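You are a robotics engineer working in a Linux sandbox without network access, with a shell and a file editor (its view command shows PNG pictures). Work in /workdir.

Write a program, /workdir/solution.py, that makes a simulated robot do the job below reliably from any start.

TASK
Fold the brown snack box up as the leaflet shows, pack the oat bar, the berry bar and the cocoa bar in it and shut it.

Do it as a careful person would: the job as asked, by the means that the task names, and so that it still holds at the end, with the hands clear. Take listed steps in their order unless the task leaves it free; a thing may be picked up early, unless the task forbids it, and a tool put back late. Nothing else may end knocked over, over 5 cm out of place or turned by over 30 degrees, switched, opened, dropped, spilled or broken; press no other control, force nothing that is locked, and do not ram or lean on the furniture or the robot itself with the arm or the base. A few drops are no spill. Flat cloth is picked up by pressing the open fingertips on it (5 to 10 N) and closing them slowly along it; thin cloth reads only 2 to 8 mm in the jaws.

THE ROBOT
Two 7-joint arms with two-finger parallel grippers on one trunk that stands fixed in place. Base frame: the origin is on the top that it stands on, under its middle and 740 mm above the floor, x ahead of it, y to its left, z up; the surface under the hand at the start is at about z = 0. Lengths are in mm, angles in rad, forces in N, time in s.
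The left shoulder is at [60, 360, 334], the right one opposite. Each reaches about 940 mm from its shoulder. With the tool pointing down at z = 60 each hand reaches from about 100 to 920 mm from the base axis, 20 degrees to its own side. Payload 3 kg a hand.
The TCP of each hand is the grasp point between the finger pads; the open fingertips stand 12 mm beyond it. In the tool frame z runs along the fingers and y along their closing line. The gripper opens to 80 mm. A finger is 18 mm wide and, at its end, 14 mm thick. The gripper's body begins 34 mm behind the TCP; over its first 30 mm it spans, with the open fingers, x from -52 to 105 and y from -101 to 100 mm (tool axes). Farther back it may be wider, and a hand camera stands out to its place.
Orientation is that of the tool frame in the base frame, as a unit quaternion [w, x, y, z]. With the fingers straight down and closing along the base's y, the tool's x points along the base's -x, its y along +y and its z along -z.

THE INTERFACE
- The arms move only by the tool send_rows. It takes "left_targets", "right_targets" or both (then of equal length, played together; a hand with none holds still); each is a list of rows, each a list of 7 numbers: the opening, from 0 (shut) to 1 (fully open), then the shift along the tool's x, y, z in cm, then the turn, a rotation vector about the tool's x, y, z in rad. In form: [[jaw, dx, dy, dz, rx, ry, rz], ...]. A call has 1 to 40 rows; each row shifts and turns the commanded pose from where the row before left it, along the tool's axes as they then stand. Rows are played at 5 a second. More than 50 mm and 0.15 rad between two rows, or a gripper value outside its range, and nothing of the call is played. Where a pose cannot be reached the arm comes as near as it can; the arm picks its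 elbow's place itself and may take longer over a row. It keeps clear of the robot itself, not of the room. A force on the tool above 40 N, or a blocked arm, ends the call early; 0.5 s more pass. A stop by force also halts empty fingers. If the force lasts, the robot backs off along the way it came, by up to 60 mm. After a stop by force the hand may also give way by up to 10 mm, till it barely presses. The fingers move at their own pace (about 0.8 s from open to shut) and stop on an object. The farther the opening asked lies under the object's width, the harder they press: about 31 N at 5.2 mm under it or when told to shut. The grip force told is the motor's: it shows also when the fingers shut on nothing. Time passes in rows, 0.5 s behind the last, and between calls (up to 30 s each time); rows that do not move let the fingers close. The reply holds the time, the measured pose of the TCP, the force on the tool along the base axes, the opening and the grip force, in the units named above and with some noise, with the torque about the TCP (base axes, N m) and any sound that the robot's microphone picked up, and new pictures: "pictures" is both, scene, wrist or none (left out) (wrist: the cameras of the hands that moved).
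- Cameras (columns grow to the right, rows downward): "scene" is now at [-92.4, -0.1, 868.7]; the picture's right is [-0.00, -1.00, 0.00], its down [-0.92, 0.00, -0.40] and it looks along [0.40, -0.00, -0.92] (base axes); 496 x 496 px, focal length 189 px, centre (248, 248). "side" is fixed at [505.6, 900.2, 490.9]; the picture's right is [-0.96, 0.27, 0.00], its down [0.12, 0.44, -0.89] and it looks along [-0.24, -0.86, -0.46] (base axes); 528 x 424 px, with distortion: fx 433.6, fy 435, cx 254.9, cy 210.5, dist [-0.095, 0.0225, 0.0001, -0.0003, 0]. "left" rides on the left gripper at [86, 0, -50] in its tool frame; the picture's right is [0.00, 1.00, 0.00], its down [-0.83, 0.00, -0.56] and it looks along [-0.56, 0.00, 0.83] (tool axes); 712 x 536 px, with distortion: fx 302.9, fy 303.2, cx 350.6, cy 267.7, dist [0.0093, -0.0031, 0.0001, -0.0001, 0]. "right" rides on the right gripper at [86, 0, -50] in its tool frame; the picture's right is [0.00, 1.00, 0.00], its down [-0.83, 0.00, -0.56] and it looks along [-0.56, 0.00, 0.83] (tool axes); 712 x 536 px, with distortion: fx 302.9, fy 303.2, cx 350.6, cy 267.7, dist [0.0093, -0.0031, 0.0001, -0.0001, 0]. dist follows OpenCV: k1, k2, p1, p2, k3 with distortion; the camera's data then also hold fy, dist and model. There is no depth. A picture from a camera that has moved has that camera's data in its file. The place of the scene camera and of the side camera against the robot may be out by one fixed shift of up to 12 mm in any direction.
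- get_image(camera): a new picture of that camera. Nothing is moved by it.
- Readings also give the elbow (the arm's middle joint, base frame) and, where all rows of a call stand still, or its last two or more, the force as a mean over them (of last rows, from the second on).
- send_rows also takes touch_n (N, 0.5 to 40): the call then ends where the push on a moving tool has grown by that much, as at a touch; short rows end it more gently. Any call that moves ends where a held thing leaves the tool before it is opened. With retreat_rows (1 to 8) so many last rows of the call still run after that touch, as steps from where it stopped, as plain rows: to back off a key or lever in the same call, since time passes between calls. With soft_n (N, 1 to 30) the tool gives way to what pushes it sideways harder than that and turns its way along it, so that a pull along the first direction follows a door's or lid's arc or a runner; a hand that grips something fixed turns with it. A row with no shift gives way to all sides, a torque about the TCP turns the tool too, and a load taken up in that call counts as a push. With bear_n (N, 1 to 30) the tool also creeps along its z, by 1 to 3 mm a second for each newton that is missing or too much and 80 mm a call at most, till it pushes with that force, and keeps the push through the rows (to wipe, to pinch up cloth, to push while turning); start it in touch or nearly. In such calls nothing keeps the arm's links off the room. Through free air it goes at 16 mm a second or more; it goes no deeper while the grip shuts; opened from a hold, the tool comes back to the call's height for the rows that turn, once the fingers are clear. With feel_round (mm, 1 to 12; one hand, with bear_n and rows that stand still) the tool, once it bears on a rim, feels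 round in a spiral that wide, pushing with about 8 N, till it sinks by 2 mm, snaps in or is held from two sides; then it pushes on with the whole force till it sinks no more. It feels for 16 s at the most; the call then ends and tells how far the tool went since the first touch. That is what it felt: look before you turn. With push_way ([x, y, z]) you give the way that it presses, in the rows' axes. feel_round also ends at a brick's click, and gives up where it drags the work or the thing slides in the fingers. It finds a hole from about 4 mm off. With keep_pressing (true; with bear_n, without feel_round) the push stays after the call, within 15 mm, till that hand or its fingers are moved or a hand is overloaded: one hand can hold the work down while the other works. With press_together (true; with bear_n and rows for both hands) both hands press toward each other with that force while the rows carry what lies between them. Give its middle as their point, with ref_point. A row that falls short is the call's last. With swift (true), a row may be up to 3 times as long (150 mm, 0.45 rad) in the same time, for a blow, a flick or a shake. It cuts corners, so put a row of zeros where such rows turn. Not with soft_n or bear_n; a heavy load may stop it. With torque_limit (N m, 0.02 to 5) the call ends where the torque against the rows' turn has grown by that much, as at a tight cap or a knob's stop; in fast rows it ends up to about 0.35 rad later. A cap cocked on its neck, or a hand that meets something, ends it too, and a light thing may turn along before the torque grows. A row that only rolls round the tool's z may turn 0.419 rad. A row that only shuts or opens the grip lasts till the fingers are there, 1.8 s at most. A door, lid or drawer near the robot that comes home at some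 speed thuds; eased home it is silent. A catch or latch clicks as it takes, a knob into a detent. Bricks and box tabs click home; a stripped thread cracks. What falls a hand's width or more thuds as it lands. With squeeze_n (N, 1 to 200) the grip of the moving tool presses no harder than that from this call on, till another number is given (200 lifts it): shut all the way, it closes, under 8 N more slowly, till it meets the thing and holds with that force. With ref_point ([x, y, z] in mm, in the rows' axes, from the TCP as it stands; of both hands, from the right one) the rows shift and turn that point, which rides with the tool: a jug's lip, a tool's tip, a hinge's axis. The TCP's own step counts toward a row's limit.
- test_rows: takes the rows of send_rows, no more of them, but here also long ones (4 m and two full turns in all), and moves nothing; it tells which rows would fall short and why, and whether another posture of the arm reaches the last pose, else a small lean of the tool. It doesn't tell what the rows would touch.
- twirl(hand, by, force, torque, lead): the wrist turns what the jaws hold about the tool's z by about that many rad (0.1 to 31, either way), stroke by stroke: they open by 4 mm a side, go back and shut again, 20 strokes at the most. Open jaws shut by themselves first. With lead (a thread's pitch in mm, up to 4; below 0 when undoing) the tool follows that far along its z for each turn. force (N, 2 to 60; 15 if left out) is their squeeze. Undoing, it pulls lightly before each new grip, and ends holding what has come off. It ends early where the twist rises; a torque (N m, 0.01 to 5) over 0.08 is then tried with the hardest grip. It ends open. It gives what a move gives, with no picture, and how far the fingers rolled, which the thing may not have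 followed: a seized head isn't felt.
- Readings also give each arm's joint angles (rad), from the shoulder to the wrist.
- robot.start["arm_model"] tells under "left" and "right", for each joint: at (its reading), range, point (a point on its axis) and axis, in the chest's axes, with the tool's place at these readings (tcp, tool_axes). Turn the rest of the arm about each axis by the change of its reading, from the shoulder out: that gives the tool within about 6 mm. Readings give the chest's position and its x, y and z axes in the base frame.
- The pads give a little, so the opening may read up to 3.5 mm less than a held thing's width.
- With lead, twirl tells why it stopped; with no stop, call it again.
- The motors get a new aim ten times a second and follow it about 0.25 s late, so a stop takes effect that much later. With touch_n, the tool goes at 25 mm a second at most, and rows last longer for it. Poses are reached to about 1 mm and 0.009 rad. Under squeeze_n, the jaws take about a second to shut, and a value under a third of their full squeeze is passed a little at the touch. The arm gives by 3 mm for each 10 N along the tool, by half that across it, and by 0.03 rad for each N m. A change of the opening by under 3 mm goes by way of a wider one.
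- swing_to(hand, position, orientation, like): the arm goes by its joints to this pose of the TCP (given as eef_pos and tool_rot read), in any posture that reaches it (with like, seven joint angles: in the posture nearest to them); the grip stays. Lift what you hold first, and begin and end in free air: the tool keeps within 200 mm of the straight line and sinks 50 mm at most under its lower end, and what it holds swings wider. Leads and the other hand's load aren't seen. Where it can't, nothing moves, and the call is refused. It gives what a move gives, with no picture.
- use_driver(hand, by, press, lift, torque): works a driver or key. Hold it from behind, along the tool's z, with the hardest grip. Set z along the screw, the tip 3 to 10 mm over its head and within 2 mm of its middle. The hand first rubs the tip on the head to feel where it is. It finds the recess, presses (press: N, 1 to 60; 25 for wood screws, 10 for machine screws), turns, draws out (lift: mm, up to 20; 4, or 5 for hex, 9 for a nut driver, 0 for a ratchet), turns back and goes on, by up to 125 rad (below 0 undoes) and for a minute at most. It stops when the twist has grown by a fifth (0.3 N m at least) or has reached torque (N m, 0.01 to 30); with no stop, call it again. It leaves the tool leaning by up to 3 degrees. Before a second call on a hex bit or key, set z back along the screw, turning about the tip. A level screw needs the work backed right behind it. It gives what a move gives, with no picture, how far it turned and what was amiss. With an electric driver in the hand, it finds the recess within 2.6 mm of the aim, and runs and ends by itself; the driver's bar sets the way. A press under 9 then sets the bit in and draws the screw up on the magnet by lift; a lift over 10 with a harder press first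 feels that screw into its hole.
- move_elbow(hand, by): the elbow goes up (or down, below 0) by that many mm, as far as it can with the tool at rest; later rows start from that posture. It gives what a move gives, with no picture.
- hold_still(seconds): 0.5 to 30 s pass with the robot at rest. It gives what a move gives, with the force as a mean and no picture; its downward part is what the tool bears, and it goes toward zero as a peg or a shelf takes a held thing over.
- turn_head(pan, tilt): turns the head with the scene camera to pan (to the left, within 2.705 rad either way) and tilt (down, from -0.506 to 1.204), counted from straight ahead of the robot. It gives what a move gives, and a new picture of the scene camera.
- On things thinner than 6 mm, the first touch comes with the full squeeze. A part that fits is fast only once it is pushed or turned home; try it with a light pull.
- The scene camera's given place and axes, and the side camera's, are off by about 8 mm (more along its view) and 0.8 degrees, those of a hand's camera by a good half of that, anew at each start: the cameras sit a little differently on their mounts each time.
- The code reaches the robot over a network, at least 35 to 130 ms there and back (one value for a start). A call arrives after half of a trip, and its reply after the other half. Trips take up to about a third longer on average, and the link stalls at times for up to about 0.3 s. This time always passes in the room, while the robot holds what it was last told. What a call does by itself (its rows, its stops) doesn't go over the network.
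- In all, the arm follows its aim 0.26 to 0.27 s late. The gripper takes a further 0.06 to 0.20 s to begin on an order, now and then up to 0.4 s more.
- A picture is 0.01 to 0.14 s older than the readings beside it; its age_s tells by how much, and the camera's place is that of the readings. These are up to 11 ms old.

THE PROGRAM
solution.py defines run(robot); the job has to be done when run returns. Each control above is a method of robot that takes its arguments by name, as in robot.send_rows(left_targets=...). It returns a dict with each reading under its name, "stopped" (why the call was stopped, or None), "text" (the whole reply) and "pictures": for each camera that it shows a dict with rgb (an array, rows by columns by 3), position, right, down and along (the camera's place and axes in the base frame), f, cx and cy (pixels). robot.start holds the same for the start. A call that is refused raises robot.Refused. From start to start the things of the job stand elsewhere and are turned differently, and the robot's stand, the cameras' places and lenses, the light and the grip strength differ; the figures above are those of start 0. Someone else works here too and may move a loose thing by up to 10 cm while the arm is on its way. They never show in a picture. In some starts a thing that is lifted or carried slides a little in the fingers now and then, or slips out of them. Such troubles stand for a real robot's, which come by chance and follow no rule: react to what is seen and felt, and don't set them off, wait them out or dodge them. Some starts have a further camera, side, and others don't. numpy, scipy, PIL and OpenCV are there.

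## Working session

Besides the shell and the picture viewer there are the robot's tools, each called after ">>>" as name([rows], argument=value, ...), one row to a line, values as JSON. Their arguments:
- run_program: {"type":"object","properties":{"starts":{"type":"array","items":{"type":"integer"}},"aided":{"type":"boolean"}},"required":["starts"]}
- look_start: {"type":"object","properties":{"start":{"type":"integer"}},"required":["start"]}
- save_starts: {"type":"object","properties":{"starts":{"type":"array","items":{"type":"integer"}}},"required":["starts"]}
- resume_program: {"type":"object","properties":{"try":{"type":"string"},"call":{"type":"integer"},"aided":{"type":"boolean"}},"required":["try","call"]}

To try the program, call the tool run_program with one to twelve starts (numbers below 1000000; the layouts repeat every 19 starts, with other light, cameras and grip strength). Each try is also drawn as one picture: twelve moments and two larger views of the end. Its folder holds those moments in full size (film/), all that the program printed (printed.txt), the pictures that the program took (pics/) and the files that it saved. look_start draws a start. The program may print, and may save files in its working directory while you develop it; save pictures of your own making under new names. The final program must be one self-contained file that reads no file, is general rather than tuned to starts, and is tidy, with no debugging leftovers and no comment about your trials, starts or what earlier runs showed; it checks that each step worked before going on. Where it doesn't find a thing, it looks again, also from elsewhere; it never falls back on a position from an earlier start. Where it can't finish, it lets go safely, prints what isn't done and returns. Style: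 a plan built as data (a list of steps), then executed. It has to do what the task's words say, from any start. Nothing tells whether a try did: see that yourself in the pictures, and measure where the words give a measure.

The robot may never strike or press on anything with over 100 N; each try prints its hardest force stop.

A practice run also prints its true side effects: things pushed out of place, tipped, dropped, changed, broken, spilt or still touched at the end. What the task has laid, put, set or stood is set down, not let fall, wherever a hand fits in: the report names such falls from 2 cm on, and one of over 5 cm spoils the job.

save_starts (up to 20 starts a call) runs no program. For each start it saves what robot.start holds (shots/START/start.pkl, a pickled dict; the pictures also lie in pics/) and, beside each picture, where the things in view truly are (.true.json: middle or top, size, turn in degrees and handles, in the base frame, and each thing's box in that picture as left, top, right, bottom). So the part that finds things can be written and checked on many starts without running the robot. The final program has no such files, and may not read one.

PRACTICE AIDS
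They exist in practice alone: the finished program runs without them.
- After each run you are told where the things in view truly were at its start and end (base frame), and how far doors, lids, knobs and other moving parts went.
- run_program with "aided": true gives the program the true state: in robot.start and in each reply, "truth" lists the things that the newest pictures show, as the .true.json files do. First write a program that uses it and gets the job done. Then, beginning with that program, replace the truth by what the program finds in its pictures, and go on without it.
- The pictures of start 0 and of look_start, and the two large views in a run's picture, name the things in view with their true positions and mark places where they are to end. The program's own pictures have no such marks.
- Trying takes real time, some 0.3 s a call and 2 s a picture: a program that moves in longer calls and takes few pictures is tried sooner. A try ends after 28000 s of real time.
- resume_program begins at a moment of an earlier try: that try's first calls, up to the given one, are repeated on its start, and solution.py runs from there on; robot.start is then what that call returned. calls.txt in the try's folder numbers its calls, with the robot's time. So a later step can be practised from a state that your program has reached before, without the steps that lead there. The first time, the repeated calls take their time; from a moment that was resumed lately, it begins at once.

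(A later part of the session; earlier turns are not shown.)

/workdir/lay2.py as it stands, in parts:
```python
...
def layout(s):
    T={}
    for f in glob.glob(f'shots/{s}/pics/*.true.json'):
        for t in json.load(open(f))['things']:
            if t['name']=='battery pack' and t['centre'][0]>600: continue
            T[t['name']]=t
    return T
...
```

```bash
cd /workdir && sed -n 1,420p job.py
```

```text
# ---------------------------------------------------------------- the job

ATTEMPTS = 5
LEAFLET_ASIDE = 512         # the leaflet stands this far out while the box is folded
WORK_AREA = [(0, -425), (425, -425), (425, 345), (0, 345)]
SURVEY = [(330, 440), (400, -450), (230, 0), (200, 520), (200, -520), (480, 250), (480, -250), (200, 250), (200, -250)]
BAR_IGNORES = ('box', 'ahead')
IN_TRAY = {'oat': (-62, -62), 'berry': (0, -25), 'cocoa': (38, 38)}     # v where a bar is set down and where it ends


class Job:
    def __init__(self, robot):
        self.room = Room()
        self.arms = Arms(robot, self.room)
        self.eyes = Eyes(self.arms)
        self.bars, self.leaflet_home, self.carrying, self.overview = {}, None, None, (None, [])

    @property
    def box(self):
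        return self.room.box

    # ---- looking

    def view(self, target, distance=300, hands=OTHER, azimuths=range(0, 360, 45)):
        """A picture of the target by a hand's camera, if one can get there."""
        ways = [way._replace(cost=way.cost + norm(way.poses[0][0] - self.arms.aim[way.hand][0]) / 60
                             + 3 * norm(rotvec(way.poses[0][1].T @ self.arms.aim[way.hand][1])))
                for way in viewing_ways(target, distance, hands, azimuths)]
        track = self.arms.choose(ways)
        if not track:
            return []
        self.arms.park(OTHER[track.way.hand])
        return self.eyes.take(self.arms.begin(track))

    def viewpoints(self):
        """Pictures of the table from ever other places."""
        for hand in OTHER:
            self.arms.park(hand)
        if self.overview[0] is not self.arms.reply:
            self.overview = (self.arms.reply, self.eyes.take('scene', *OTHER))
        yield self.overview[1]
        for target in SURVEY:
            yield self.view(vec(*target, 0), 400) + self.eyes.take('scene')

    def search(self, what, find):
        for views in self.viewpoints():
            found = find(views)
            if found is not None:
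                return found
        raise Trouble(f'the {what} is nowhere to be seen')

    def locate_bar(self, name):
        self.note_bar(name, self.search(f'{name} bar', lambda views: self.eyes.find_bar(views, name)))

    def note_bar(self, name, place):
        self.bars[name], self.room.things[name] = place, bar_block(place)

    def confirm(self, *hands, panels=(), within=8):
        """Makes sure that the box still lies where the hands have come to, and takes its exact place."""
        before, box = self.box, self.eyes.fit_box(self.eyes.take(*hands), self.box, panels)
        if box is not None:
            self.room.box = box
        if box is None or norm(box.xy - before.xy) > within or abs(box.yaw - before.yaw) > within / 2.5:
            raise Trouble('the box is not where it was')

    def inspect(self, panels=(), expected=None):
        """Looks at the box from above and measures those creases."""
        for turn, distance in ((None, 300), (90, 330), (180, 380)):
            points = self.box.outline(panels or ['floor'])
            target = (points.min(0) + points.max(0) + self.box.at(0, 0, 0)) / 3 * (1, 1, 0) + 30 * Z
            azimuths = range(0, 360, 45) if turn is None else [turn + a for a in (0, 30, -30, 180, 150, 210)]
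            views = self.view(target, distance, azimuths=azimuths) + self.eyes.take('scene')
            box = (self.eyes.fit_box(views, self.box, panels, expected)
                   or self.eyes.find_box(views, self.box, panels, expected))
            if box:
                self.room.box = box
                return
        self.room.box = self.search('box', lambda views: self.eyes.find_box(views, self.box, panels, expected))

    def find_things(self):
        for hand in OTHER:
            self.arms.rise(hand, 360)
        self.room.easel = self.leaflet_home = self.search('leaflet', self.eyes.find_leaflet)
        self.room.box = self.search('box', lambda views: self.eyes.find_box(views, self.box))
        self.room.wall = self.eyes.find_wall(next(self.viewpoints())) or self.room.wall

    def calibrate(self):
        """Views of the flat blank from several sides show how the cameras really sit."""
        views = []
        for hand, (azimuth, distance) in product(OTHER, ((0, 340), (100, 240), (180, 300), (-100, 240))):
            target = self.box.at(0, -70 + 110 * np.sign(BASE[hand][1]), 0)
            views += self.view(np.maximum(target, (130, -300, 0)), distance, [hand], [azimuth + a for a in (0, 25, -25)])
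        views += next(self.viewpoints())
        self.room.box = self.search('box', lambda latest: self.eyes.find_box(latest, self.box))
        if not self.eyes.calibrate(views, self.box):
            raise Trouble('the pictures of the blank do not agree')

    # ---- making room

    def move_leaflet(self, goal):
        arms = self.arms
        for _ in range(ATTEMPTS):
            xy, yaw = self.room.easel
            if norm(xy - goal[0]) < 15 and abs(yaw - goal[1]) < 3:
                return
            track = arms.choose(leaflet_ways((xy, yaw), goal), ('easel', 'ahead'))
            if not track:
                raise Trouble('the leaflet is out of reach')
            hand, side = arms.begin(track), track.way.detail
            seen = self.eyes.find_leaflet(self.eyes.take('scene', OTHER[hand]))
            if seen is None or norm(seen[0] - xy) < 20:
                if arms.move(hand, track.way.poses[1], touch_n=4, may_stop=True):
                    arms.grip(hand, 0.0)
                    arms.move(hand, on_leaflet(xy, yaw, side, lift=3), on_leaflet(*goal, side, lift=3),
                              on_leaflet(*goal, side), step=8, may_stop=True)
                    arms.grip(hand, 0.7)
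                arms.shift(hand, -70 * arms.aim[hand][1][:, 2], step=20)
            arms.rise(hand, 340)
            self.room.easel = self.search('leaflet', self.eyes.find_leaflet)
        raise Trouble('the leaflet does not follow the hand')

    def set_leaflet_aside(self):
        self.move_leaflet((vec(LEAFLET_ASIDE, self.leaflet_home[0][1]), 0))

    def put_leaflet_back(self):
        if self.leaflet_home:
            self.move_leaflet(self.leaflet_home)

    def make_way_for_leaflet(self):
        """Draws the box toward the robot till the leaflet's place is free."""
        if self.leaflet_home:
            xy, yaw = self.leaflet_home
            foot = xy[0] - 96.5 - 210 * abs(sin(yaw))
            by = min(self.box.outline()[:, 0].max() + 15 - foot, self.box.xy[0] - 150)
            if by > 10 and self.box.angles['lid'] > 75:
                self.draw_back(by)
            elif by > 10:
                self.bring(self.box.moved(self.box.xy - (by, 0), self.box.yaw))

    def work_area(self):
        return cv2.convexHull(np.float32([*WORK_AREA, *self.box.outline()[:, :2]]))

    def clear_bar(self, name):
        for other in IN_TRAY:
            self.locate_bar(other)
        if reaches_into(self.bars[name], self.work_area()):
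            self.park_bar(name)
            self.locate_bar(name)
            if reaches_into(self.bars[name], self.work_area()):
                raise Trouble(f'the {name} bar is still in the way')

    def park_bar(self, name):
        """Lays a bar on a bare piece of table beside the work, where a hand gets at it easily."""
        place, area = self.bars[name], self.work_area()
        self.room.things.pop(name, None)
        picks = self.arms.options(bar_ways([(place, 0)], (0, 18, -18, 36, -30), OTHER, 45), BAR_IGNORES)
        if not picks:
            return self.drag_bar(name)
        spots = [Place(x, y, 0, yaw) for x, y, yaw in product(range(190, 510, 30), range(-680, 640, 30), (0, 90))]
        spots = [(spot, norm(vec(*spot[:2]) - place[:2]) / 25) for spot in spots if not reaches_into(spot, area, 15)
                 and block_gap(footprint(spot), 0, self.room.things.values()) > 35]
        for views in self.viewpoints():
            bare = [(spot, cost) for spot, cost in spots if self.eyes.bare(views, footprint(spot, 150, 96))]
            handy = {t.way.detail[0]._replace(yaw=t.way.detail[0].yaw % 180): t.way.cost
                     for t in self.arms.options(bar_ways(bare, (0,), OTHER, 65), BAR_IGNORES) if t.room > 12}
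            if self.move_bar(name, picks, list(handy.items()), 45):
                return
        raise Trouble(f'no free place for the {name} bar')

    def drag_bar(self, name):
        """Draws a bar away from the leaflet, where a hand cannot get astride it."""
        place = self.bars[name]
        track = self.arms.choose(dragging_ways(place, vec(-15, 45 * np.sign(place.y - self.room.easel[0][1]), 0)), BAR_IGNORES)
        if not track:
            raise Trouble(f'the {name} bar is out of reach')
        hand = self.arms.begin(track)
        by = vec(*self.confirm_bar(hand, name, place)[:3]) - place[:3]
        self.drag(hand, *[(p + by, R) for p, R in track.way.poses[1:]], 5)

    def confirm_bar(self, hand, name, place):
        seen = self.eyes.find_bar(self.eyes.take(hand), name)
        if seen is None or norm(vec(*seen[:2]) - place[:2]) > 30 or abs(wrap(seen.yaw - place.yaw, 180)) > 20:
            raise Trouble(f'the {name} bar is not where it was')
        return seen._replace(yaw=place.yaw + wrap(seen.yaw - place.yaw, 180))

    def move_bar(self, name, picks, goals, lift):
        """Picks a bar up and sets it down at one of the goals; returns the hand, or None if none can."""
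        arms = self.arms
        puts = {(hand, lean): arms.options(bar_ways(goals, (lean,), (hand,), lift), BAR_IGNORES)[:40]
                for hand, lean in {(pick.way.hand, pick.way.detail[1]) for pick in picks}}
        pairs = [(merit(min(pick.room, put.room), pick.cost + put.cost + 4 * norm(put.Q[-1] - pick.Q[-1])), pick, put)
                 for pick in picks for put in puts[pick.way.hand, pick.way.detail[1]]]
        if not pairs:
            return None
        _, pick, put = max(pairs, key=lambda pair: pair[0])
        hand, (start, lean) = pick.way.hand, pick.way.detail
        arms.park(OTHER[hand])
        arms.begin(pick)
        start, goal = self.confirm_bar(hand, name, start), put.way.detail[0]
        arms.move(hand, on_bar(start, lean, 40))
        arms.move(hand, on_bar(start, lean), touch_n=4)
        arms.grip(hand, 0.0, squeeze_n=16)
        self.carrying = hand
        for motion in (lambda: arms.move(hand, on_bar(start, lean, lift), step=20), lambda: arms.glide(hand, put.Q[-1]),
                       lambda: arms.move(hand, on_bar(goal, lean, 24), step=20)):
            if arms.width(hand) < 12:
                raise Trouble(f'the {name} bar is not in the fingers')
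            motion()
        arms.move(hand, on_bar(goal, lean, -1), touch_n=3, may_stop=True)
        self.set_down(hand)
        self.note_bar(name, goal)
        return hand

    def set_down(self, hand):
        self.carrying = None
        self.arms.grip(hand, min(1.0, (max(self.arms.width(hand), 34) + 12) / 80), squeeze_n=200)
        self.arms.rise(hand)

    def bring(self, goal):
        """Takes the box to where both hands can work on it; with a wall to grip, that goes exactly."""
        walled = self.box.angles['side+'] > 65
        for _ in range(10):
            if norm(goal.xy - self.box.xy) < 9 and abs(goal.yaw - self.box.yaw) < (2.5 if walled else 24):
                return
            (self.carry if walled else self.slide)(goal)
        raise Trouble('the box does not get to its place')

    def reach_box(self, ways, ignore=(), within=15):
        """Has a hand ready for the best of these ways, which it returns."""
        track = self.arms.choose(ways, ignore)
        if not track:
            raise Trouble('no hand gets at the box')
        self.confirm(self.arms.begin(track), within=within)
        return track.way

    def drag(self, hand, start, end, force):
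        """Presses the fingertips on a thing and slides it over the table."""
        arms = self.arms
        arms.move(hand, (start[0] + 5 * Z, start[1]))
        arms.move(hand, still=10, bear_n=force, push=-Z)
        arms.shift(hand, end[0] - start[0], step=4, bear_n=force, push=-Z, may_stop=True)
        arms.rise(hand, start[0][2] + 70)

    def slide(self, goal):
        way = self.reach_box(sliding_ways(self.box, goal), within=8)
        self.drag(way.hand, *way.poses[1:3], 10)
        self.room.box = way.detail
        self.inspect()

    def carry(self, goal):
        arms = self.arms
        way = self.reach_box([way._replace(cost=way.cost + 40 * (parts - 1), detail=(*way.detail, parts))
                              for parts in (1, 2, 4) for way in carrying_ways(self.box, stops(self.box, goal, parts)[1])])
        hand, (*grip, parts) = way.hand, way.detail
        end = stops(self.box, goal, parts)[1]
        count = math.ceil(max(norm(end.xy - self.box.xy) / 15, abs(end.yaw - self.box.yaw) / 4, 1))
        path = [on_wall(stop, *grip) for stop in stops(self.box, end, count)]
        arms.move(hand, path[0])
        arms.grip(hand, 0.0)
        arms.move(hand, *path[1:], may_stop=True)
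        self.room.box = end
        arms.grip(hand, 0.5)
        arms.rise(hand)
        self.confirm(hand, within=30)

    def draw_back(self, by):
        way = self.reach_box(hooking_ways(self.box, by), ('easel', 'box'), within=4)
        self.arms.move(way.hand, way.poses[1], touch_n=5)
        self.arms.move(way.hand, way.poses[2], step=8)
        self.arms.shift(way.hand, 6 * X)
        self.arms.rise(way.hand, 120)
        self.room.box = self.box.moved(self.box.at(-by, 0, 0), self.box.yaw)
        self.inspect()

    # ---- folding

    def plan_pair(self, workers, holders, extra=lambda worker, holder: 0, ignore=(), then=None):
        holders, box = self.room.tracks(holders, ignore), self.box
        self.room.box = then or box
        workers, self.room.box = self.room.tracks(workers), box
        worker, holder, room = best_pair(workers, holders, extra)
        if room < LEAST_ROOM:
            raise Trouble('there is no room for both hands')
        return worker, holder

    def begin_pair(self, *ways, ignore=(), panels=()):
        worker, holder = self.plan_pair(*ways, ignore=ignore)
        self.arms.engaged.add(self.arms.begin(worker))
        self.arms.begin(holder)
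        self.arms.engaged.clear()
        self.confirm(*OTHER, panels=panels)
        return worker.way, holder.way

    def hold(self, hand, pose, force=25):
        """Presses the card on the table till this hand moves again."""
        self.arms.move(hand, (pose[0] + Z * (6 + 9 * abs(pose[1][2, 0])), pose[1]), step=25)
        self.arms.move(hand, still=8, bear_n=7, push=-Z)
        self.arms.shift(hand, -Z * (force - 7) / 6)
        self.arms.move(hand, still=4, bear_n=force, push=-Z, keep_pressing=True)
        self.arms.engaged.add(hand)

    def hold_for(self, *ways, force=25, **options):
        """Holds the card down with one hand and has the other ready; returns that one's way."""
        worker, holder = self.begin_pair(*ways, **options)
        u, v, azimuth, lean = holder.detail
        self.hold(holder.hand, tips_at(self.box, vec(u, v, CARD), down(azimuth, lean)), force)
        return worker.hand, worker.detail

    def catch(self, hand, lifter, push):
        """Rubs a panel's edge up off the table; the first pass only loosens the crease."""
        arms, length, met, loose = self.arms, lifter.edge.length, None, False
        for _ in range(6):
            arms.move(hand, lifter.pose(length + 6, 12), lifter.pose(length + 4, 5))
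            arms.move(hand, still=7, bear_n=3)
            arms.move(hand, still=8, bear_n=push, push=lifter.inward)
            met = met or lifter.place(*arms.pose(hand))[0]
            rise = np.linspace(0, 0.55 * length, 8) if loose else np.linspace(0, 12 + length / 4, 7)
            outs = np.sqrt(length ** 2 - (rise + loose * length / 8) ** 2)
            p, R = arms.aim[hand]
            arms.move(hand, *[(p + lifter.inward * (outs[0] - out) + Z * z, R) for out, z in zip(outs[1:], rise[1:])],
                      bear_n=push, push=lifter.inward)
            held = -arms.force(hand) @ lifter.inward > 2
            if held and loose:
                return met
            loose = loose or held
            arms.move(hand, lifter.pose(length + 8, lifter.place(*arms.pose(hand))[1] + 4))
        raise Trouble('the edge slips off the finger')

    def fold_over(self, hand, name, detail, top, seconds):
        """Bends a panel well past where it is to stay, since it springs back."""
        arms, edge, angle = self.arms, EDGES[name], self.box.angles[name]
        lifter, length = Lifter(self.box, edge, *detail), edge.length
        if angle > 35:
            arms.move(hand, lifter.pose(length + 6, length * sin(min(angle, 50)) - 12))
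        else:
            met = self.catch(hand, lifter, 17)
            if angle < 5:
                lifter.edge = edge._replace(crease=edge.crease + np.clip(met + 2 - length, -4, 4))
        path = [lifter.folding(a) for a in (58, 65, 75, *np.linspace(90, top, 2 + int(top - 90) // 12))]
        arms.move(hand, *path, step=8)
        arms.wait(seconds)
        arms.move(hand, *path[::-1], lifter.pose(length * cos(50) + 5, length - 8), step=10)
        arms.move(hand, lifter.pose(length * cos(50) + 10, length + 45))

    def fold_side(self, name):
        hand, detail = self.hold_for(*side_ways(self.box, name))
        self.fold_over(hand, name, detail, 142, 10)

    def fold_ear(self, name):
        start = self.box.angles[name] - 20
        hand, detail = self.hold_for(*ear_ways(self.box, name, start, 160), force=14)
        path = [peg(self.box, name, a, *detail) for a in np.linspace(start, 160, 13)]
        self.arms.move(hand, peg(self.box, name, start, *detail, 70), path[0], step=25)
        self.arms.move(hand, *path[1:], step=7)
        self.arms.wait(1)
        self.arms.move(hand, *path[:4:-2])
        self.arms.rise(hand)

    def raise_front(self):
        """Bends the front wall up and its upper creases over."""
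        arms = self.arms
        hand, detail = self.hold_for(*front_ways(self.box), ignore=('box',))
        lifter, length = Lifter(self.box, EDGES['front'], *detail), EDGES['front'].length
        self.catch(hand, lifter, 12)
        arms.move(hand, *[lifter.pose(length * cos(a), length * sin(a) - 14) for a in (55, 68, 80, 88)], step=10)
        over = [lifter.pose(*inner_wall(80, top, top / 5, 35)) for top in (30, 42, 54, 66, 78)]
        arms.move(hand, *over, step=8)
        arms.wait(2)
        arms.move(hand, *over[3:0:-1], lifter.pose(10, 85), lifter.pose(35, 85), lifter.pose(45, 115), step=15)

    def roll_over(self):
        """One finger rolls the inner wall in, the other backs the front wall; sliding down both, they set the tabs."""
        arms, chain = self.arms, ('front', 'top', 'inner')
        hand, (u, azimuth) = self.hold_for(*fork_ways(self.box), force=18, panels=chain)

        def go(*points, **options):
            arms.move(hand, *[fork(self.box, u, azimuth, *point) for point in points], **{'step': 8, **options})

        def behind(front, top, inner, off=0):
            out, z = inner_wall(front, top, inner, 36)
            return out + 14.3 + off, out + 54.3 + off, z

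        front, top, inner = (self.box.angles[name] for name in chain)
        if front + top + inner > 240:
            go((-30, 15, 75), (-30, 15, 12), step=20)
        else:
            go(behind(front, top, inner, 12), step=40)
            go(behind(front, top, inner), behind((front + 83) / 2, top + 3, inner + 1),
               behind(83, min(top + 12, 66), min(inner + 4, 12)), behind(84, 72, 13), behind(85, 80, 15))
            go((-25, 33, 52), step=40, still=1)
            go((-24, 33, 39), *[(-23, outer, 38) for outer in (26, 19, 12, 5)], still=1)
            go((-26, 2, 28), (-30, 2, 18), (-30, 2, 11))
        for inside in (-23, -16, -9):
            go((inside, 2, 11), still=2, may_stop=True)
        go((-3, -3, 11), step=40, still=4, squeeze_n=24, may_stop=True)
        if arms.width(hand) < 12:
            for jaw, rows in ((0.0, 14), (0.2, 10)):
                arms.grip(hand, jaw, squeeze_n=6, may_stop=True)
                arms.move(hand, still=rows, bear_n=24, may_stop=True)
        arms.grip(hand, 0.4, squeeze_n=200, may_stop=True)

    def raise_back(self):
        """Tips the tray over its back crease, while the lid lies on the table."""
        arms, way = self.arms, self.reach_box(tipping_ways(self.box), within=8)
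        hand, path = way.hand, [tipping(self.box, *way.detail, a) for a in np.linspace(0, 90, 16)]
        arms.move(hand, path[0])
        arms.grip(hand, 0.0)
        arms.move(hand, *path[1:])
        arms.wait(10)
        arms.move(hand, *path[-2::-1])
        arms.grip(hand, 0.5)

    def fold_on_lid(self, name, top, seconds):
        arms, standing = self.arms, self.box
        worker, holder = self.plan_pair(*lid_part_ways(standing, name), ignore=('box',), then=lid_pressed(standing))
        other = arms.begin(holder)
        self.confirm(other, within=10)
        arms.move(other, *holder.way.poses[1:-1], step=20)
```

```bash
cd /workdir && sed -n '421,$p' job.py
```

```text
        self.hold(other, holder.way.poses[-1])
        self.room.box = lid_pressed(self.box)
        try:
            hand = arms.begin(worker)
            self.confirm(*OTHER, panels=('floor',), within=15)
            self.fold_over(hand, name, worker.way.detail, top, seconds)
            arms.park(hand)
            arms.release(other)
            arms.move(other, *holder.way.poses[-2::-1], step=20)
        finally:
            self.room.box = self.box.folded({part: standing.angles[part] for part in ('floor', 'back', 'lid')})

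    # ---- packing and shutting

    def misplaced(self, name):
        corners = self.box.local(footprint(self.bars[name]))
        return np.abs(corners[:, 0]).max() > 76 or not -92 < corners[:, 1].min() < corners[:, 1].max() < IN_TRAY[name][1] + 27

    def pack(self, name):
        arms, (first, last) = self.arms, IN_TRAY[name]
        self.locate_bar(name)
        if self.misplaced(name):
            goals = [(Place(*self.box.at(0, first, CARD), self.box.yaw), 0)]
            behind_lid = self.box.local(vec(*self.bars[name][:3]))[1] < -90
            lift = self.box.outline()[:, 2].max() + 15 if behind_lid else 65
            self.room.things.pop(name)
            picks = arms.options(bar_ways([(self.bars[name], 0)], (0,), OTHER, lift), BAR_IGNORES)
            hand = self.move_bar(name, picks, goals, lift)
            if not hand:
                self.park_bar(name)
                raise Trouble(f'the {name} bar is hard to reach')
            if last != first:
                R = arms.aim[hand][1]
                arms.grip(hand, 0.0)
                arms.move(hand, *[(self.box.at(0, first + 44, z), R) for z in (85, 45)])
                arms.move(hand, (self.box.at(0, first + 44, 24), R), touch_n=4)
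                arms.move(hand, (self.box.at(0, last + 32, 24), R), step=5)
                arms.move(hand, *[(self.box.at(0, last + 38, z), R) for z in (24, 85)])
        views = self.view(self.box.at(0, 0, 20))
        self.room.box = self.eyes.fit_box(views, self.box) or self.box
        place = self.eyes.find_bar(views, name)
        if place is not None:
            self.note_bar(name, place)
        if place is None or self.misplaced(name):
            raise Trouble(f'the {name} bar does not lie in its place in the box')

    def shut(self):
        """The right hand swings the lid over, the left one stops the box and tucks the flap in."""
        arms, creases = self.arms, ('back', 'lid', 'flap')
        start = min(self.box.angles['back'] + self.box.angles['lid'], 70)
        pusher_way, tucker_way = self.begin_pair(*shutting_ways(self.box, start))
        u = tucker_way.detail

        def push(*totals, step):
            arms.move('right', *[pusher(self.box, *pusher_way.detail, total) for total in totals], step=step)

        arms.move('left', tucker(self.box, u, 125, 45, 30), tucker(self.box, u, 93.5, 40, 30), step=20)
        arms.move('right', pusher(self.box, *pusher_way.detail, start, 25))
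        push(start, *[back + lid for back, lid, _, _ in LID_WAY if start + 5 < back + lid <= 138], step=12)
        arms.move('left', tucker(self.box, u, 140, 45, 30), tucker(self.box, u, 140, 125))
        push(149, 155, step=6)
        self.room.box = self.box.folded({'back': 90, 'lid': 63})
        self.confirm(*OTHER, panels=creases, within=20)
        total, flap = self.box.angles['back'] + self.box.angles['lid'], self.box.angles['flap']
        arms.move('left', on_flap(self.box, u, total, flap, 25, 50), on_flap(self.box, u, total, flap, 10))
        arms.move('left', *[on_flap(self.box, u, total, a) for a in np.linspace(flap, 105, 7)], step=5)
        arms.move('left', *[on_flap(self.box, u, a, 106) for a in np.linspace(total, 170, 5)[1:]], step=5)
        push(169, step=3)
        arms.shift('left', self.box.R @ vec(0, 15, 6), step=8)
        push(175, 180, step=3)
        arms.rise('left', 120)
        arms.wait(2)
        arms.shift('right', self.box.R @ vec(0, -30, 110))

    # ---- carrying the plan out

    def let_go(self):
        arms = self.arms
        if self.carrying:
            if arms.width(self.carrying) > 12:
                arms.shift(self.carrying, Z * (15 - arms.aim[self.carrying][0][2]), touch_n=3, may_stop=True)
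            self.set_down(self.carrying)
        for hand in sorted(OTHER, key=lambda hand: hand in arms.engaged):
            if arms.jaw[hand] == 0 and arms.width(hand) > 1:
                arms.grip(hand, 0.5, may_stop=True)
            arms.rise(hand)

    def holds(self, result):
        """Whether the creases stand within the given ranges."""
        self.inspect(tuple(result), {name: (low + high) / 2 for name, (low, high) in result.items()})
        return all(low <= self.box.angles[name] <= high for name, (low, high) in result.items())

    def carry_out(self, step):
        """Tries a step till it has worked; returns why not if it does not."""
        self.room.barred.clear()
        for _ in range(ATTEMPTS):
            reason = None
            try:
                if step.station:
                    self.bring(self.box.moved(step.station[:2], step.station[2]))
                step.action(self, *step.arguments)
            except (Trouble, self.arms.robot.Refused) as trouble:
                reason = str(trouble)
            try:
                self.let_go()
                if step.result:
                    worked = self.holds(step.result) and self.arms.clicks >= step.clicks
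                    reason = None if worked else reason or 'the card does not stay folded'
                elif reason and step.station:
                    self.inspect()
            except (Trouble, self.arms.robot.Refused) as trouble:
                reason = str(trouble)
            if not reason:
                return None
        return reason

    def withdraw(self):
        for hand in OTHER:
            self.arms.park(hand)


# words, action and its arguments, where the box lies for it (x, y, yaw), the range for each crease afterwards, tabs heard
Step = namedtuple('Step', 'words action arguments station result clicks', defaults=((), None, None, 0))
SHUT = {'back': (80, 98), 'lid': (85, 100)}

PLAN = [
    Step('find the box and the leaflet', Job.find_things),
    Step('set the leaflet aside', Job.set_leaflet_aside),
    Step('calibrate the cameras', Job.calibrate),
    *[Step(f'take the {name} bar out of the way', Job.clear_bar, (name,)) for name in IN_TRAY],
    Step('fold the first side wall up', Job.fold_side, ('side+',), (212, -40, -12), {'side+': (72, 96)}),
    Step('fold the second side wall up', Job.fold_side, ('side-',), (212, -30, -90), {'side-': (72, 96)}),
    *[Step('fold an ear in', Job.fold_ear, (name,), station, {name: (72, 110)})
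      for name, station in (('front ear-', (212, -30, -90)), ('front ear+', (212, -30, -90)),
                            ('back ear+', (255, -40, 0)), ('back ear-', (255, -40, 0)))],
    Step('fold the front wall up', Job.raise_front, (), (285, -60, 0), {'front': (28, 75), 'top': (15, 70), 'inner': (-10, 30)}),
    Step('roll the front wall over till its tabs click', Job.roll_over, (), (285, -60, 0),
         {'front': (80, 98), 'top': (65, 110), 'inner': (70, 115)}, 2),
    Step('fold the back wall up', Job.raise_back, (), (292, 20, 0), {'back': (18, 52)}),
    Step('fold the flap', Job.fold_on_lid, ('flap', 108, 2), (285, 238, 0), {'flap': (42, 80)}),
    Step('fold the first wing', Job.fold_on_lid, ('wing+', 160, 10), (225, 190, 0), {'wing+': (85, 105)}),
    Step('fold the second wing', Job.fold_on_lid, ('wing-', 160, 10), (300, 232, 0), {'wing-': (85, 105)}),
    *[Step(f'pack the {name} bar', Job.pack, (name,), (316, 33, 0)) for name in IN_TRAY],
    Step('shut the lid', Job.shut, (), (316, 33, 0), SHUT)]

TIDYING = [
    Step("move the box out of the leaflet's place", Job.make_way_for_leaflet),
    Step('put the leaflet back', Job.put_leaflet_back),
    Step('take the hands away', Job.withdraw)]


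def run(robot):
    job = Job(robot)
    for steps in (PLAN, TIDYING):
        for k, step in enumerate(steps):
            reason = job.carry_out(step)
            if reason:
                print(f'Could not {step.words}: {reason}. Not done:', '; '.join(later.words for later in steps[k:]))
                break
```

```bash
cd /workdir && cat dbg.py mk.sh looks.py sub.py lg.sh dry.py
```

```text
import time,pickle,os,functools
np.set_printoptions(suppress=True,precision=1,linewidth=200)
NAMES={'left side':'side+','right side':'side-','left front ear':'front ear+','right front ear':'front ear-','left back ear':'back ear+','right back ear':'back ear-','front wall':'front','wall top':'top','inner wall':'inner','back wall':'back','lid':'lid','lid flap':'flap','left lid wing':'wing+','right lid wing':'wing-'}
LOG=open('log.txt','w'); REC=open('looks.pkl','wb'); T0=time.time(); STATE={'n':0,'clock':0,'step':'','truth':None}
def log(*a): print(f"{STATE['n']:4d} {STATE['clock']:6.1f}",*a,file=LOG,flush=True)
def short(b): return f"({b.xy[0]:.1f},{b.xy[1]:.1f},{b.yaw:.1f}) "+' '.join(f"{n.replace('front ear','fe').replace('back ear','be')}={a:.0f}" for n,a in b.angles.items() if abs(a)>1.5)
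class Truth:
    def __init__(s): s.box=Box(); s.easel=None; s.bars={}; s.things={}; s.seen=set()
    def note(s,truth):
        piv=[]; box=s.box=s.box.folded({}); tilt=0; s.seen=set()
        for t in truth or []:
            n=t['name'].replace('brown snack box','').strip(); s.seen.add(NAMES.get(n,n))
            if n=='leaflet': s.easel=(np.array(t['centre'][:2]),t['yaw']+90)
            if n=='': box.yaw=(t['yaw']+360)%360-180; tilt=t['tilt']; box.angles['floor']=tilt; box.xy=np.array(t['centre'][:2])+91.5*(1-cos(tilt))*box.R[:2,1]; piv.append((vec(0,0,0),t['centre']))
            if n in NAMES: box.angles[NAMES[n]]=t['now']
            if n.endswith(' bar'): s.bars[n[:-4]]=(Place(*t['centre'][:2],max(0,t['foot_top_z'][0]),t['yaw']),t['tilt'])
            if n=='battery pack' and t['centre'][0]<600: s.things[n]=(rot(Z,t['yaw']),vec(*t['centre']),vec(*t['size'])/2)
        if piv and tilt<1:
            T=Box(angles=box.angles).placements()
            for t in truth:
                n=NAMES.get(t['name'].replace('brown snack box','').strip())
                if n in ('side+','side-','front','back','lid','flap','top','inner') and (n in ('side+','side-','front','back') or abs(t['pivot'][2])<3):
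                    R,o=T[n]; piv.append((o+R@vec(*PANELS[n][1],1.5),t['pivot']))
            if len(piv)>3:
                a=np.array([p[0][:2] for p in piv]); b=np.array([p[1][:2] for p in piv]); za=(a-a.mean(0))@[1,1j]; zb=(b-b.mean(0))@[1,1j]
                yaw=np.degrees(np.angle((zb*za.conj()).sum()))
                if abs(yaw-box.yaw)<0.7: box.yaw=yaw; box.xy=b.mean(0)-rot(Z,yaw)[:2,:2]@a.mean(0)
TRUTH=Truth()
def plain(x):
    if isinstance(x,Box): return {'xy':x.xy,'yaw':x.yaw,'angles':dict(x.angles)}
    if isinstance(x,Place): return tuple(x)
    return x
class Loud:
    def __init__(s,r): s.r=r; s.start=r.start; s.Refused=r.Refused; s.job=None; s.shots=0; TRUTH.note(r.start.get('truth'))
    def __getattr__(s,n):
        def f(**k):
            STATE['n']+=1
            try: r=getattr(s.r,n)(**k)
            except s.r.Refused as e: STATE['n']-=1; log('  REFUSED',n,str(e)[:200]); raise
            STATE['clock']=r.get('clock',STATE['clock'])
            if n=='get_image':
                TRUTH.note(r.get('truth')); p=dict(r['pictures'][k['camera']]); p['rgb']=cv2.imencode('.png',p['rgb'])[1]; s.shots+=1
                r['pictures'][k['camera']]['id']=s.shots
                pickle.dump(('shot',s.shots,k['camera'],p,{a:b for a,b in {**s.job.arms.reply,**r}.items() if a not in('pictures','text','arm_model')}),REC); REC.flush()
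                return r
            h=k.get('hand') or ('left' if 'left_targets' in k else 'right' if 'right_targets' in k else None)
            extra=[l[:220] for l in r['text'].split('\n') if l.strip() and not l.startswith(('left_','right_','left joints','right joints','clock','chest','head','stops so far','hardest')) and 'changed by as much' not in l]
            if h:
                b=s.job.box; log('    ',n[:5],h[0],b.local(vec(*r[h+'_eef_pos'])),'F',vec(*r[h+'_contact_force'])@b.R,'w',r[h+'_width'],*[f'{a}={v}' for a,v in k.items() if a in('bear_n','touch_n','squeeze_n')],*extra)
                q={x:vec(*r[x+'_joint angles'])[None] for x in OTHER}; P,g=s.job.room.gaps(h,q[h],r[h+'_width']/80,False); g['apart']=arms_apart(P,spheres(OTHER[h],q[OTHER[h]],r[OTHER[h]+'_width']/80)[0])
                g={a:round(v[0]) for a,v in g.items() if v[0]<6 and a in('joints','mast','itself','wall','easel','apart') and not(a=='easel' and 'leaf' in STATE['step'])}
                if g or 'leant' in r['text']: log('     TIGHT',g,q[h][0].round(2).tolist())
            if n=='swing_to' and np.abs(np.array(r[h+'_joint angles'])-k['like']).max()>0.15: log('     swing off',(np.array(r[h+'_joint angles'])-k['like']).round(2).tolist())
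            return r
        return f
def why(room,t):
    g=room.gaps(t.way.hand,t.Q,t.way.jaw,False)[1]; g['box']=g['box'][:2]
    if isinstance(t.way.detail,Box): return t.way.hand[0]+f' at {room.box.local(t.way.poses[1][0])} to '+short(t.way.detail)
    return t.way.hand[0]+str(np.round(np.hstack([np.ravel(d) for d in (t.way.detail if isinstance(t.way.detail,tuple) else [t.way.detail or 0])])).astype(int).tolist()).replace(' ','')+''.join(f' {k[:2]}{v.min():.0f}' for k,v in g.items() if v.min()<22)
class TrueEyes:
    def __init__(s,arms): s.arms=arms
    def take(s,*cams):
        out=[]
        for c in cams:
            r=s.arms.robot.get_image(camera=c); out.append({'id':r['pictures'][c].get('id'),'camera':c,'seen':set(TRUTH.seen)})
        return out
    def has(s,views,n): return any(n in v['seen'] for v in views)
    def find_leaflet(s,views): return TRUTH.easel if s.has(views,'leaflet') else None
    def fit_box(s,views,box,panels=(),expected=None): return TRUTH.box.folded({}) if views else None
    find_box=fit_box
    def calibrate(s,views,box): return True
    def find_bar(s,views,name): return TRUTH.bars[name][0] if s.has(views,name+' bar') else None
    def find_wall(s,views): return TRUTH.things['battery pack'][1][1]-962
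    def bare(s,views,P): w=TRUTH.things['battery pack'][1][1]-975; return block_gap(P,0,TRUTH.things.values())>5 and w+25<P[:,1].min() and P[:,1].max()<w+1285
def recorded(E):
    for name in ('find_leaflet','fit_box','find_box','calibrate','find_bar','find_wall'):
        def wrapped(s,views,*a,_f=getattr(E,name),_n=name):
            t=time.time(); out=_f(s,views,*a); ids=[v['id'] if isinstance(v,dict) else v.picture.get('id') for v in views]
            pickle.dump(('call',_n,ids,[plain(x) for x in a],plain(out),{'box':plain(TRUTH.box),'easel':TRUTH.easel,'bars':{n:(tuple(p),t) for n,(p,t) in TRUTH.bars.items()}},STATE['step'],STATE['n']),REC); REC.flush()
            log('  ',_n,ids,a[0] if _n=='find_bar' else '',short(out) if isinstance(out,Box) else np.array(out) if isinstance(out,Place) else out,f'{time.time()-t:.1f}s')
            if E is not TrueEyes and TRUTH.easel:
                log('     true',short(TRUTH.box) if 'box' in _n else TRUTH.bars.get(a[0]) if _n=='find_bar' else TRUTH.easel)
            return out
        setattr(E,name,wrapped)
    return E
def watch():
    begin,carry_out=Arms.begin,Job.carry_out
    def b(s,t): log('   begin',round(t.room),why(s.room,t)); return begin(s,t)
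    Arms.begin=b
    init=Trouble.__init__
    def ti(s,m): log('!! TROUBLE',m); print(f"   ! {STATE['n']} {STATE['step']}: {m[:110]}"); init(s,m)
    Trouble.__init__=ti
    def c(s,step):
        k=(PLAN+TIDYING).index(step); STATE['step']=f"{k} {step.action.__name__}{''.join(' '+str(a) for a in step.arguments[:1])}"
        pickle.dump({'box':plain(s.box),'true':plain(TRUTH.box),'easel':s.room.easel,'home':s.leaflet_home,'wall':s.room.wall,'things':TRUTH.things,'bars':{n:tuple(p) for n,p in s.bars.items()},'offsets':getattr(s.eyes,'offsets',None),'n':STATE['n'],'clock':STATE['clock']},open(f'state{k}.pkl','wb'))
        log('== STEP',STATE['step'],f'real {time.time()-T0:.0f} cpu {time.process_time():.0f}'); return carry_out(s,step)
    Job.carry_out=c
def dev_run(robot,eyes=None,first=0,last=99,state=None):
    global Eyes
    Eyes=recorded(eyes or TrueEyes); watch(); loud=Loud(robot); job=loud.job=Job(loud)
    if state:
        s=pickle.load(open(state,'rb')); job.room.box=Box(**s['box']); TRUTH.box=Box(**s['true']); job.room.easel=s['easel']; job.leaflet_home=s['home']; STATE['n']=s['n']; job.room.wall=s['wall']; TRUTH.things=s['things']
        for n,p in s['bars'].items(): job.note_bar(n,Place(*p))
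        if s['offsets'] is not None: job.eyes.offsets=s['offsets']
    for k,step in enumerate(PLAN+TIDYING):
        if first<=k<=last:
            reason=job.carry_out(step)
            if reason: print('FAILED',k,step.words,reason); break
    log('== END'); print('end',STATE['n'],round(STATE['clock']),'s; real',round(time.time()-T0),'cpu',round(time.process_time()),short(job.box))
    return job
def trace(*words):
    mv=Arms.move
    def move(s,hand,*p,**k):
        r=mv(s,hand,*p,**k)
        if any(w in STATE['step'] for w in words) and p and hand not in s.engaged and (s.engaged or 'shut' in STATE['step']): s.robot.get_image(camera=hand); log('        ',short(TRUTH.box))
        return r
    Arms.move=move
cat core.py arms.py ways.py $EYES job.py dbg.py > solution.py; cat >> solution.py
import pickle,cv2,numpy as np
def load(run):
    f=open(f'/workdir/runs/{run}/looks.pkl','rb'); shots={}; calls=[]; step=''
    try:
        while True:
            r=pickle.load(f)
            if r[0]=='shot': shots[r[1]]={'camera':r[2],'pic':r[3],'readings':r[4]}
            else:
                calls.append(dict(zip(('fn','ids','args','out','truth','step','n'),r[1:])))
                for i in r[2]:
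                    if i in shots: shots[i].setdefault('step',r[6])
    except (EOFError,pickle.UnpicklingError): pass
    return shots,calls
def pic(s):
    p=dict(s['pic']); p['rgb']=cv2.imdecode(p['rgb'],1); return p
def sheet(ims,cols,name='/workdir/pics/m.png',w=None):
    w=w or 1400//cols; ims=[cv2.resize(i,(w,int(w*i.shape[0]/i.shape[1])),interpolation=cv2.INTER_AREA if i.shape[1]>w else cv2.INTER_CUBIC) for i in ims]; h=max(i.shape[0] for i in ims)
    out=np.zeros((h*((len(ims)+cols-1)//cols),w*cols,3),np.uint8)
    for k,i in enumerate(ims): out[k//cols*h:k//cols*h+i.shape[0],k%cols*w:k%cols*w+w]=i
    cv2.imwrite(name,out[...,::-1])
def label(im,t): im=np.ascontiguousarray(im); cv2.putText(im,t,(3,14),0,0.45,(255,255,0),1,cv2.LINE_AA); return im
def sub(f,a,b):
    s=open(f).read(); assert s.count(a)==1,(f,a,s.count(a)); open(f,'w').write(s.replace(a,b))
def cut(f,a,b,new):
    s=open(f).read(); i=s.index(a); j=s.index(b,i); open(f,'w').write(s[:i]+new+s[j:])
# lg.sh RUN FROMSTEP NLINES [SKIP]
awk "/STEP $2 /{f=1} f" runs/$1/log.txt | grep -v "swing off\|fit_box\|begin\|swing " | sed -E 's/stopped in row/STOP/; s/\(the readings.*//; s/the force on the tool//; s/side\+=[0-9]+ side-=[0-9]+ //; s/be\+=[0-9]+ be-=[0-9]+ //; s/ +/ /g; s/send_ //' | cut -c1-150 | tail -n +${4:-1} | head -$3
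import sys,os,pickle
from lay2 import layout
S=int(sys.argv[1]); L=layout(S); start=pickle.load(open(f'shots/{S}/start.pkl','rb'))
src=''.join(open(f).read() for f in('core.py','arms.py','ways.py','job.py','dbg.py'))
os.makedirs(f'/tmp/dry{S}',exist_ok=True); os.chdir(f'/tmp/dry{S}'); exec(src)
TRUTH.note(list(L.values()))
class Fake:
    class Refused(Exception): pass
    def __init__(s): s.start=dict(start); s.q={h:vec(*start[h+'_joint angles']) for h in OTHER}; s.w={h:80 for h in OTHER}; s.t=0; s.start=s.reply()
    def reply(s):
        r={'stopped':None,'text':'','clock':s.t}
        for h in OTHER:
            p,R=tool_pose(h,s.q[h]); x,y,z,w=Rotation.from_matrix(R).as_quat()
            r.update({h+'_eef_pos':p,h+'_tool_rot':[w,x,y,z],h+'_joint angles':s.q[h],h+'_contact_force':[0,0,0],h+'_width':s.w[h]})
        return r
    def swing_to(s,hand,position,orientation,like): s.t+=1+np.abs(s.q[hand]-like).max(); s.q[hand]=vec(*like); (JOB[0].carrying and position[2]>150) and print('   high',STATE['step'],round(position[2])); return s.reply()
    def hold_still(s,seconds): s.t+=seconds; return s.reply()
    def send_rows(s,left_targets=None,right_targets=None,**k):
        h='left' if left_targets else 'right'; p,R=tool_pose(h,s.q[h]); worst={}; top=0
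        for row in left_targets or right_targets:
            assert 0<=row[0]<=1 and norm(row[1:4])<=5 and norm(row[4:])<=.15,row
            p=p+R@vec(*row[1:4])*10; R=R@Rotation.from_rotvec(row[4:]).as_matrix(); s.w[h]=row[0]*80; top=max(top,p[2]); s.t+=.2
            Q,ok=solve(h,p[None],R[None],s.q[h][None]); s.q[h]=Q[0]
            P,g=JOB[0].room.gaps(h,Q,row[0],False); g['apart']=arms_apart(P,spheres(OTHER[h],s.q[OTHER[h]][None],s.w[OTHER[h]]/80)[0])
            g['battery']=block_gap(P,RADIUS,TRUTH.things.values())
            for n,v in g.items():
                if v[0]<3 and n not in('box','table','ahead') and not(n=='easel' and 'leaf' in STATE['step']): worst[n]=round(min(worst.get(n,9),v[0]))
        if JOB[0].carrying and top>225: print('   high',STATE['step'],round(top))
        if worst: print('   tight',STATE['step'],h,worst)
        if k.get('squeeze_n')==16 or JOB[0].carrying: s.w[h]=35
        s.t+=.6; return {**s.reply(),'text':'heard: click, click' if k.get('bear_n')==24 else ''}
JOB=[]
_init=Job.__init__
def init(s,r): _init(s,r); JOB.append(s)
Job.__init__=init
TrueEyes.take=lambda s,*c:[{'id':0,'camera':x,'seen':{'leaflet','oat bar','berry bar','cocoa bar'}} for x in c]
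_fit=TrueEyes.fit_box
NOM={'side+':81,'side-':81,'front':88,'top':85,'inner':94,'back':32,'flap':59,'wing+':91,'wing-':91,'lid':92}
def fit(s,views,box,panels=(),expected=None):
    if 'calib' in STATE['step'] or 'find' in STATE['step']: return TRUTH.box
    if expected:
        a={n:NOM.get(n,86) for n in expected}
        if 'raise_front' in STATE['step']: a={'front':48,'top':38,'inner':2}
        if 'shut' in STATE['step']: a['back']=88
        box=box.folded(a)
    g=block_gap(box.outline(),0,TRUTH.things.values())
    if g<5: print('   battery',STATE['step'],g)
    return box
TrueEyes.fit_box=TrueEyes.find_box=fit
Job.catch=lambda s,hand,lifter,push: (s.arms.move(hand,lifter.pose(lifter.edge.length+4,3),lifter.folding(45)),lifter.edge.length-2)[1]
_note=Job.note_bar
def note(s,n,p):
    if 'pack' in STATE['step'] and abs(s.box.local(vec(*p[:3]))[1])<3 and n=='berry': p=Place(*s.box.at(0,-25,3),p.yaw)
    if norm(vec(*p[:2])-TRUTH.bars[n][0][:2])>5 and p.z==0: print('   park',n,np.round(TRUTH.bars[n][0]),np.round(p))
    TRUTH.bars[n]=(p,0); _note(s,n,p)
Job.note_bar=note
_db=Job.drag_bar
def db(s,n): _db(s,n); p=TRUTH.bars[n][0]; TRUTH.bars[n]=(p._replace(x=p.x-15,y=p.y+45*np.sign(p.y-s.room.easel[0][1])),0); print('   dragged',n)
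Job.drag_bar=db
_ml=Job.move_leaflet
def ml(s,goal):
    fl=s.eyes.find_leaflet; n=[0]
    def f(v):
        n[0]+=1
        if n[0]==2:
            TRUTH.easel=goal; B=[b for b in [*TRUTH.things.values(),*[bar_block(p) for p,_ in TRUTH.bars.values()]]]
            P=np.array([c+R@(h*vec(a,b,-1)) for R,c,h in B for a in(-1,0,1) for b in(-1,0,1)]); g=easel_gap(P,0,*goal)
            if g<10 and 'aside' in STATE['step']: print('   leaflet near things',g)
        return fl(v)
    s.eyes.find_leaflet=f; _ml(s,goal); s.eyes.find_leaflet=fl
Job.move_leaflet=ml
if len(sys.argv)>3:
    ATTEMPTS=3; SURVEY=SURVEY[:1]
    def skip(s,*a): s.room.box=Box((316,33),0,{**{n:NOM.get(n,86) for n in PANELS},'floor':0,'lid':0})
    PLAN[6:18]=[Step('skip',skip)]; del PLAN[-1]; TIDYING[:]=[]
print('=====',S); dev_run(Fake(),last=int(sys.argv[2]) if len(sys.argv)>2 else 99)
```

```bash
cd /workdir && ls runs | tail -12; cat lay2.py; python3 - <<'E'
from lay2 import layout
for S in range(19):
    L=layout(S)
    f=lambda n:(tuple(round(x) for x in L[n]['centre'][:2]),round(L[n]['yaw'])) if n in L else None
    print(S,'box',f('brown snack box'),'leaf',f('leaflet'),'bat',f('battery pack'),'oat',f('oat bar'),'berry',f('berry bar'),'cocoa',f('cocoa bar'))
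print(sorted(layout(6)))
E
```

```text
093_start46
094_start8
095_start8
096_start8
097_start8
098_start8
099_start8
100_start22
100_start24
100_start25
100_start26
100_start38
import json,glob
exec(open('core.py').read())
def layout(s):
    T={}
    for f in glob.glob(f'shots/{s}/pics/*.true.json'):
        for t in json.load(open(f))['things']:
            if t['name']=='battery pack' and t['centre'][0]>600: continue
            T[t['name']]=t
    return T
if __name__=='__main__':
  for s in range(19):
    T=layout(s)
    print(s,*[f"{n[:4]}({T[n]['centre'][0]:.0f},{T[n]['centre'][1]:.0f},{T[n]['yaw']:.0f})" if n in T else n[:4]+'?' for n in ('leaflet','oat bar','berry bar','cocoa bar','battery pack')],[n for n,t in T.items() if 'box' not in n and 'bar' not in n and n not in('leaflet','battery pack') and 'centre' in t and 0<t['centre'][0]<640 and abs(t['centre'][1])<700])
  print(T['oat bar'],T['battery pack'],T['leaflet'])
0 box ((191, -192), 169) leaf ((461, -100), -82) bat ((500, 270), -168) oat ((277, 389), 148) berry ((452, 433), 47) cocoa ((421, -520), -11)
1 box ((40, 192), -179) leaf ((402, 109), -86) bat ((450, 420), -168) oat ((264, 520), 140) berry ((388, 611), 80) cocoa ((271, -205), 15)
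2 box ((191, -168), 161) leaf ((477, -139), -93) bat ((500, 170), -168) oat ((339, 349), -95) berry ((497, 340), 172) cocoa ((483, -441), -13)
3 box ((163, 128), 167) leaf ((473, -60), -96) bat ((500, 370), -168) oat ((401, 259), -98) berry ((277, 475), -148) cocoa ((487, -386), -80)
4 box ((196, -119), 143) leaf ((500, -63), -91) bat ((500, 270), -168) oat ((551, 444), 60) berry ((327, 366), -175) cocoa ((438, -478), 58)
5 box ((106, -195), -174) leaf ((484, -136), -88) bat ((500, 170), -168) oat ((311, -134), -123) berry ((266, 200), -150) cocoa ((534, -467), 150)
6 box ((120, -201), -176) leaf ((388, -236), -83) bat ((450, 120), -168) oat ((157, 238), -24) berry ((320, 275), -8) cocoa ((426, -661), -60)
7 box ((89, -167), 177) leaf ((405, -145), -94) bat ((500, 170), -168) oat ((234, 219), -88) berry ((334, 353), 170) cocoa ((393, -564), -126)
8 box ((180, -29), -177) leaf ((415, -79), -89) bat ((500, 270), -168) oat ((523, 417), -24) berry ((302, 453), 119) cocoa ((376, -563), -75)
9 box ((210, -82), -180) leaf ((450, -187), -89) bat ((500, 170), -168) oat ((459, 350), -89) berry ((221, 282), 43) cocoa ((351, -557), -51)
10 box ((217, 30), -166) leaf ((462, 45), -83) bat ((500, 370), -168) oat ((255, 363), 72) berry ((217, 560), 34) cocoa ((477, -320), -60)
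11 box ((141, 140), 174) leaf ((478, 29), -81) bat ((500, 370), -168) oat ((505, 546), 57) berry ((324, 508), -12) cocoa ((488, -316), -10)
12 box ((181, -109), 155) leaf ((493, -141), -95) bat ((500, 220), -168) oat ((337, 218), -174) berry ((489, 379), 145) cocoa ((535, -484), 95)
13 box ((48, -175), 160) leaf ((383, -141), -97) bat ((450, 220), -168) oat ((361, 394), 178) berry ((344, 257), 106) cocoa ((467, -472), -109)
14 box ((56, 173), 179) leaf ((434, 100), -92) bat ((450, 420), -168) oat ((236, 418), 35) berry ((380, 563), -178) cocoa ((337, -258), -166)
15 box ((100, 163), -172) leaf ((430, 77), -93) bat ((450, 420), -168) oat ((273, 382), 169) berry ((458, 561), 162) cocoa ((313, -249), 32)
16 box ((43, 179), 160) leaf ((366, 21), -87) bat ((450, 420), -168) oat ((280, 367), 89) berry ((332, 580), -128) cocoa ((455, -291), -162)
17 box ((126, -176), -156) leaf ((503, -212), -86) bat ((500, 170), -168) oat ((363, 330), -176) berry ((510, 294), 3) cocoa ((325, -330), 108)
18 box ((229, -226), -170) leaf ((514, -160), -90) bat ((500, 170), -168) oat ((322, 287), -15) berry ((162, 143), -146) cocoa ((504, -467), -179)
['battery pack', 'berry bar', 'brown snack box', 'brown snack box inside', 'brown snack box left back ear', 'brown snack box left lid wing', 'brown snack box lid', 'brown snack box lid flap', 'charging chart', 'cocoa bar', 'leaflet', 'oat bar']
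```

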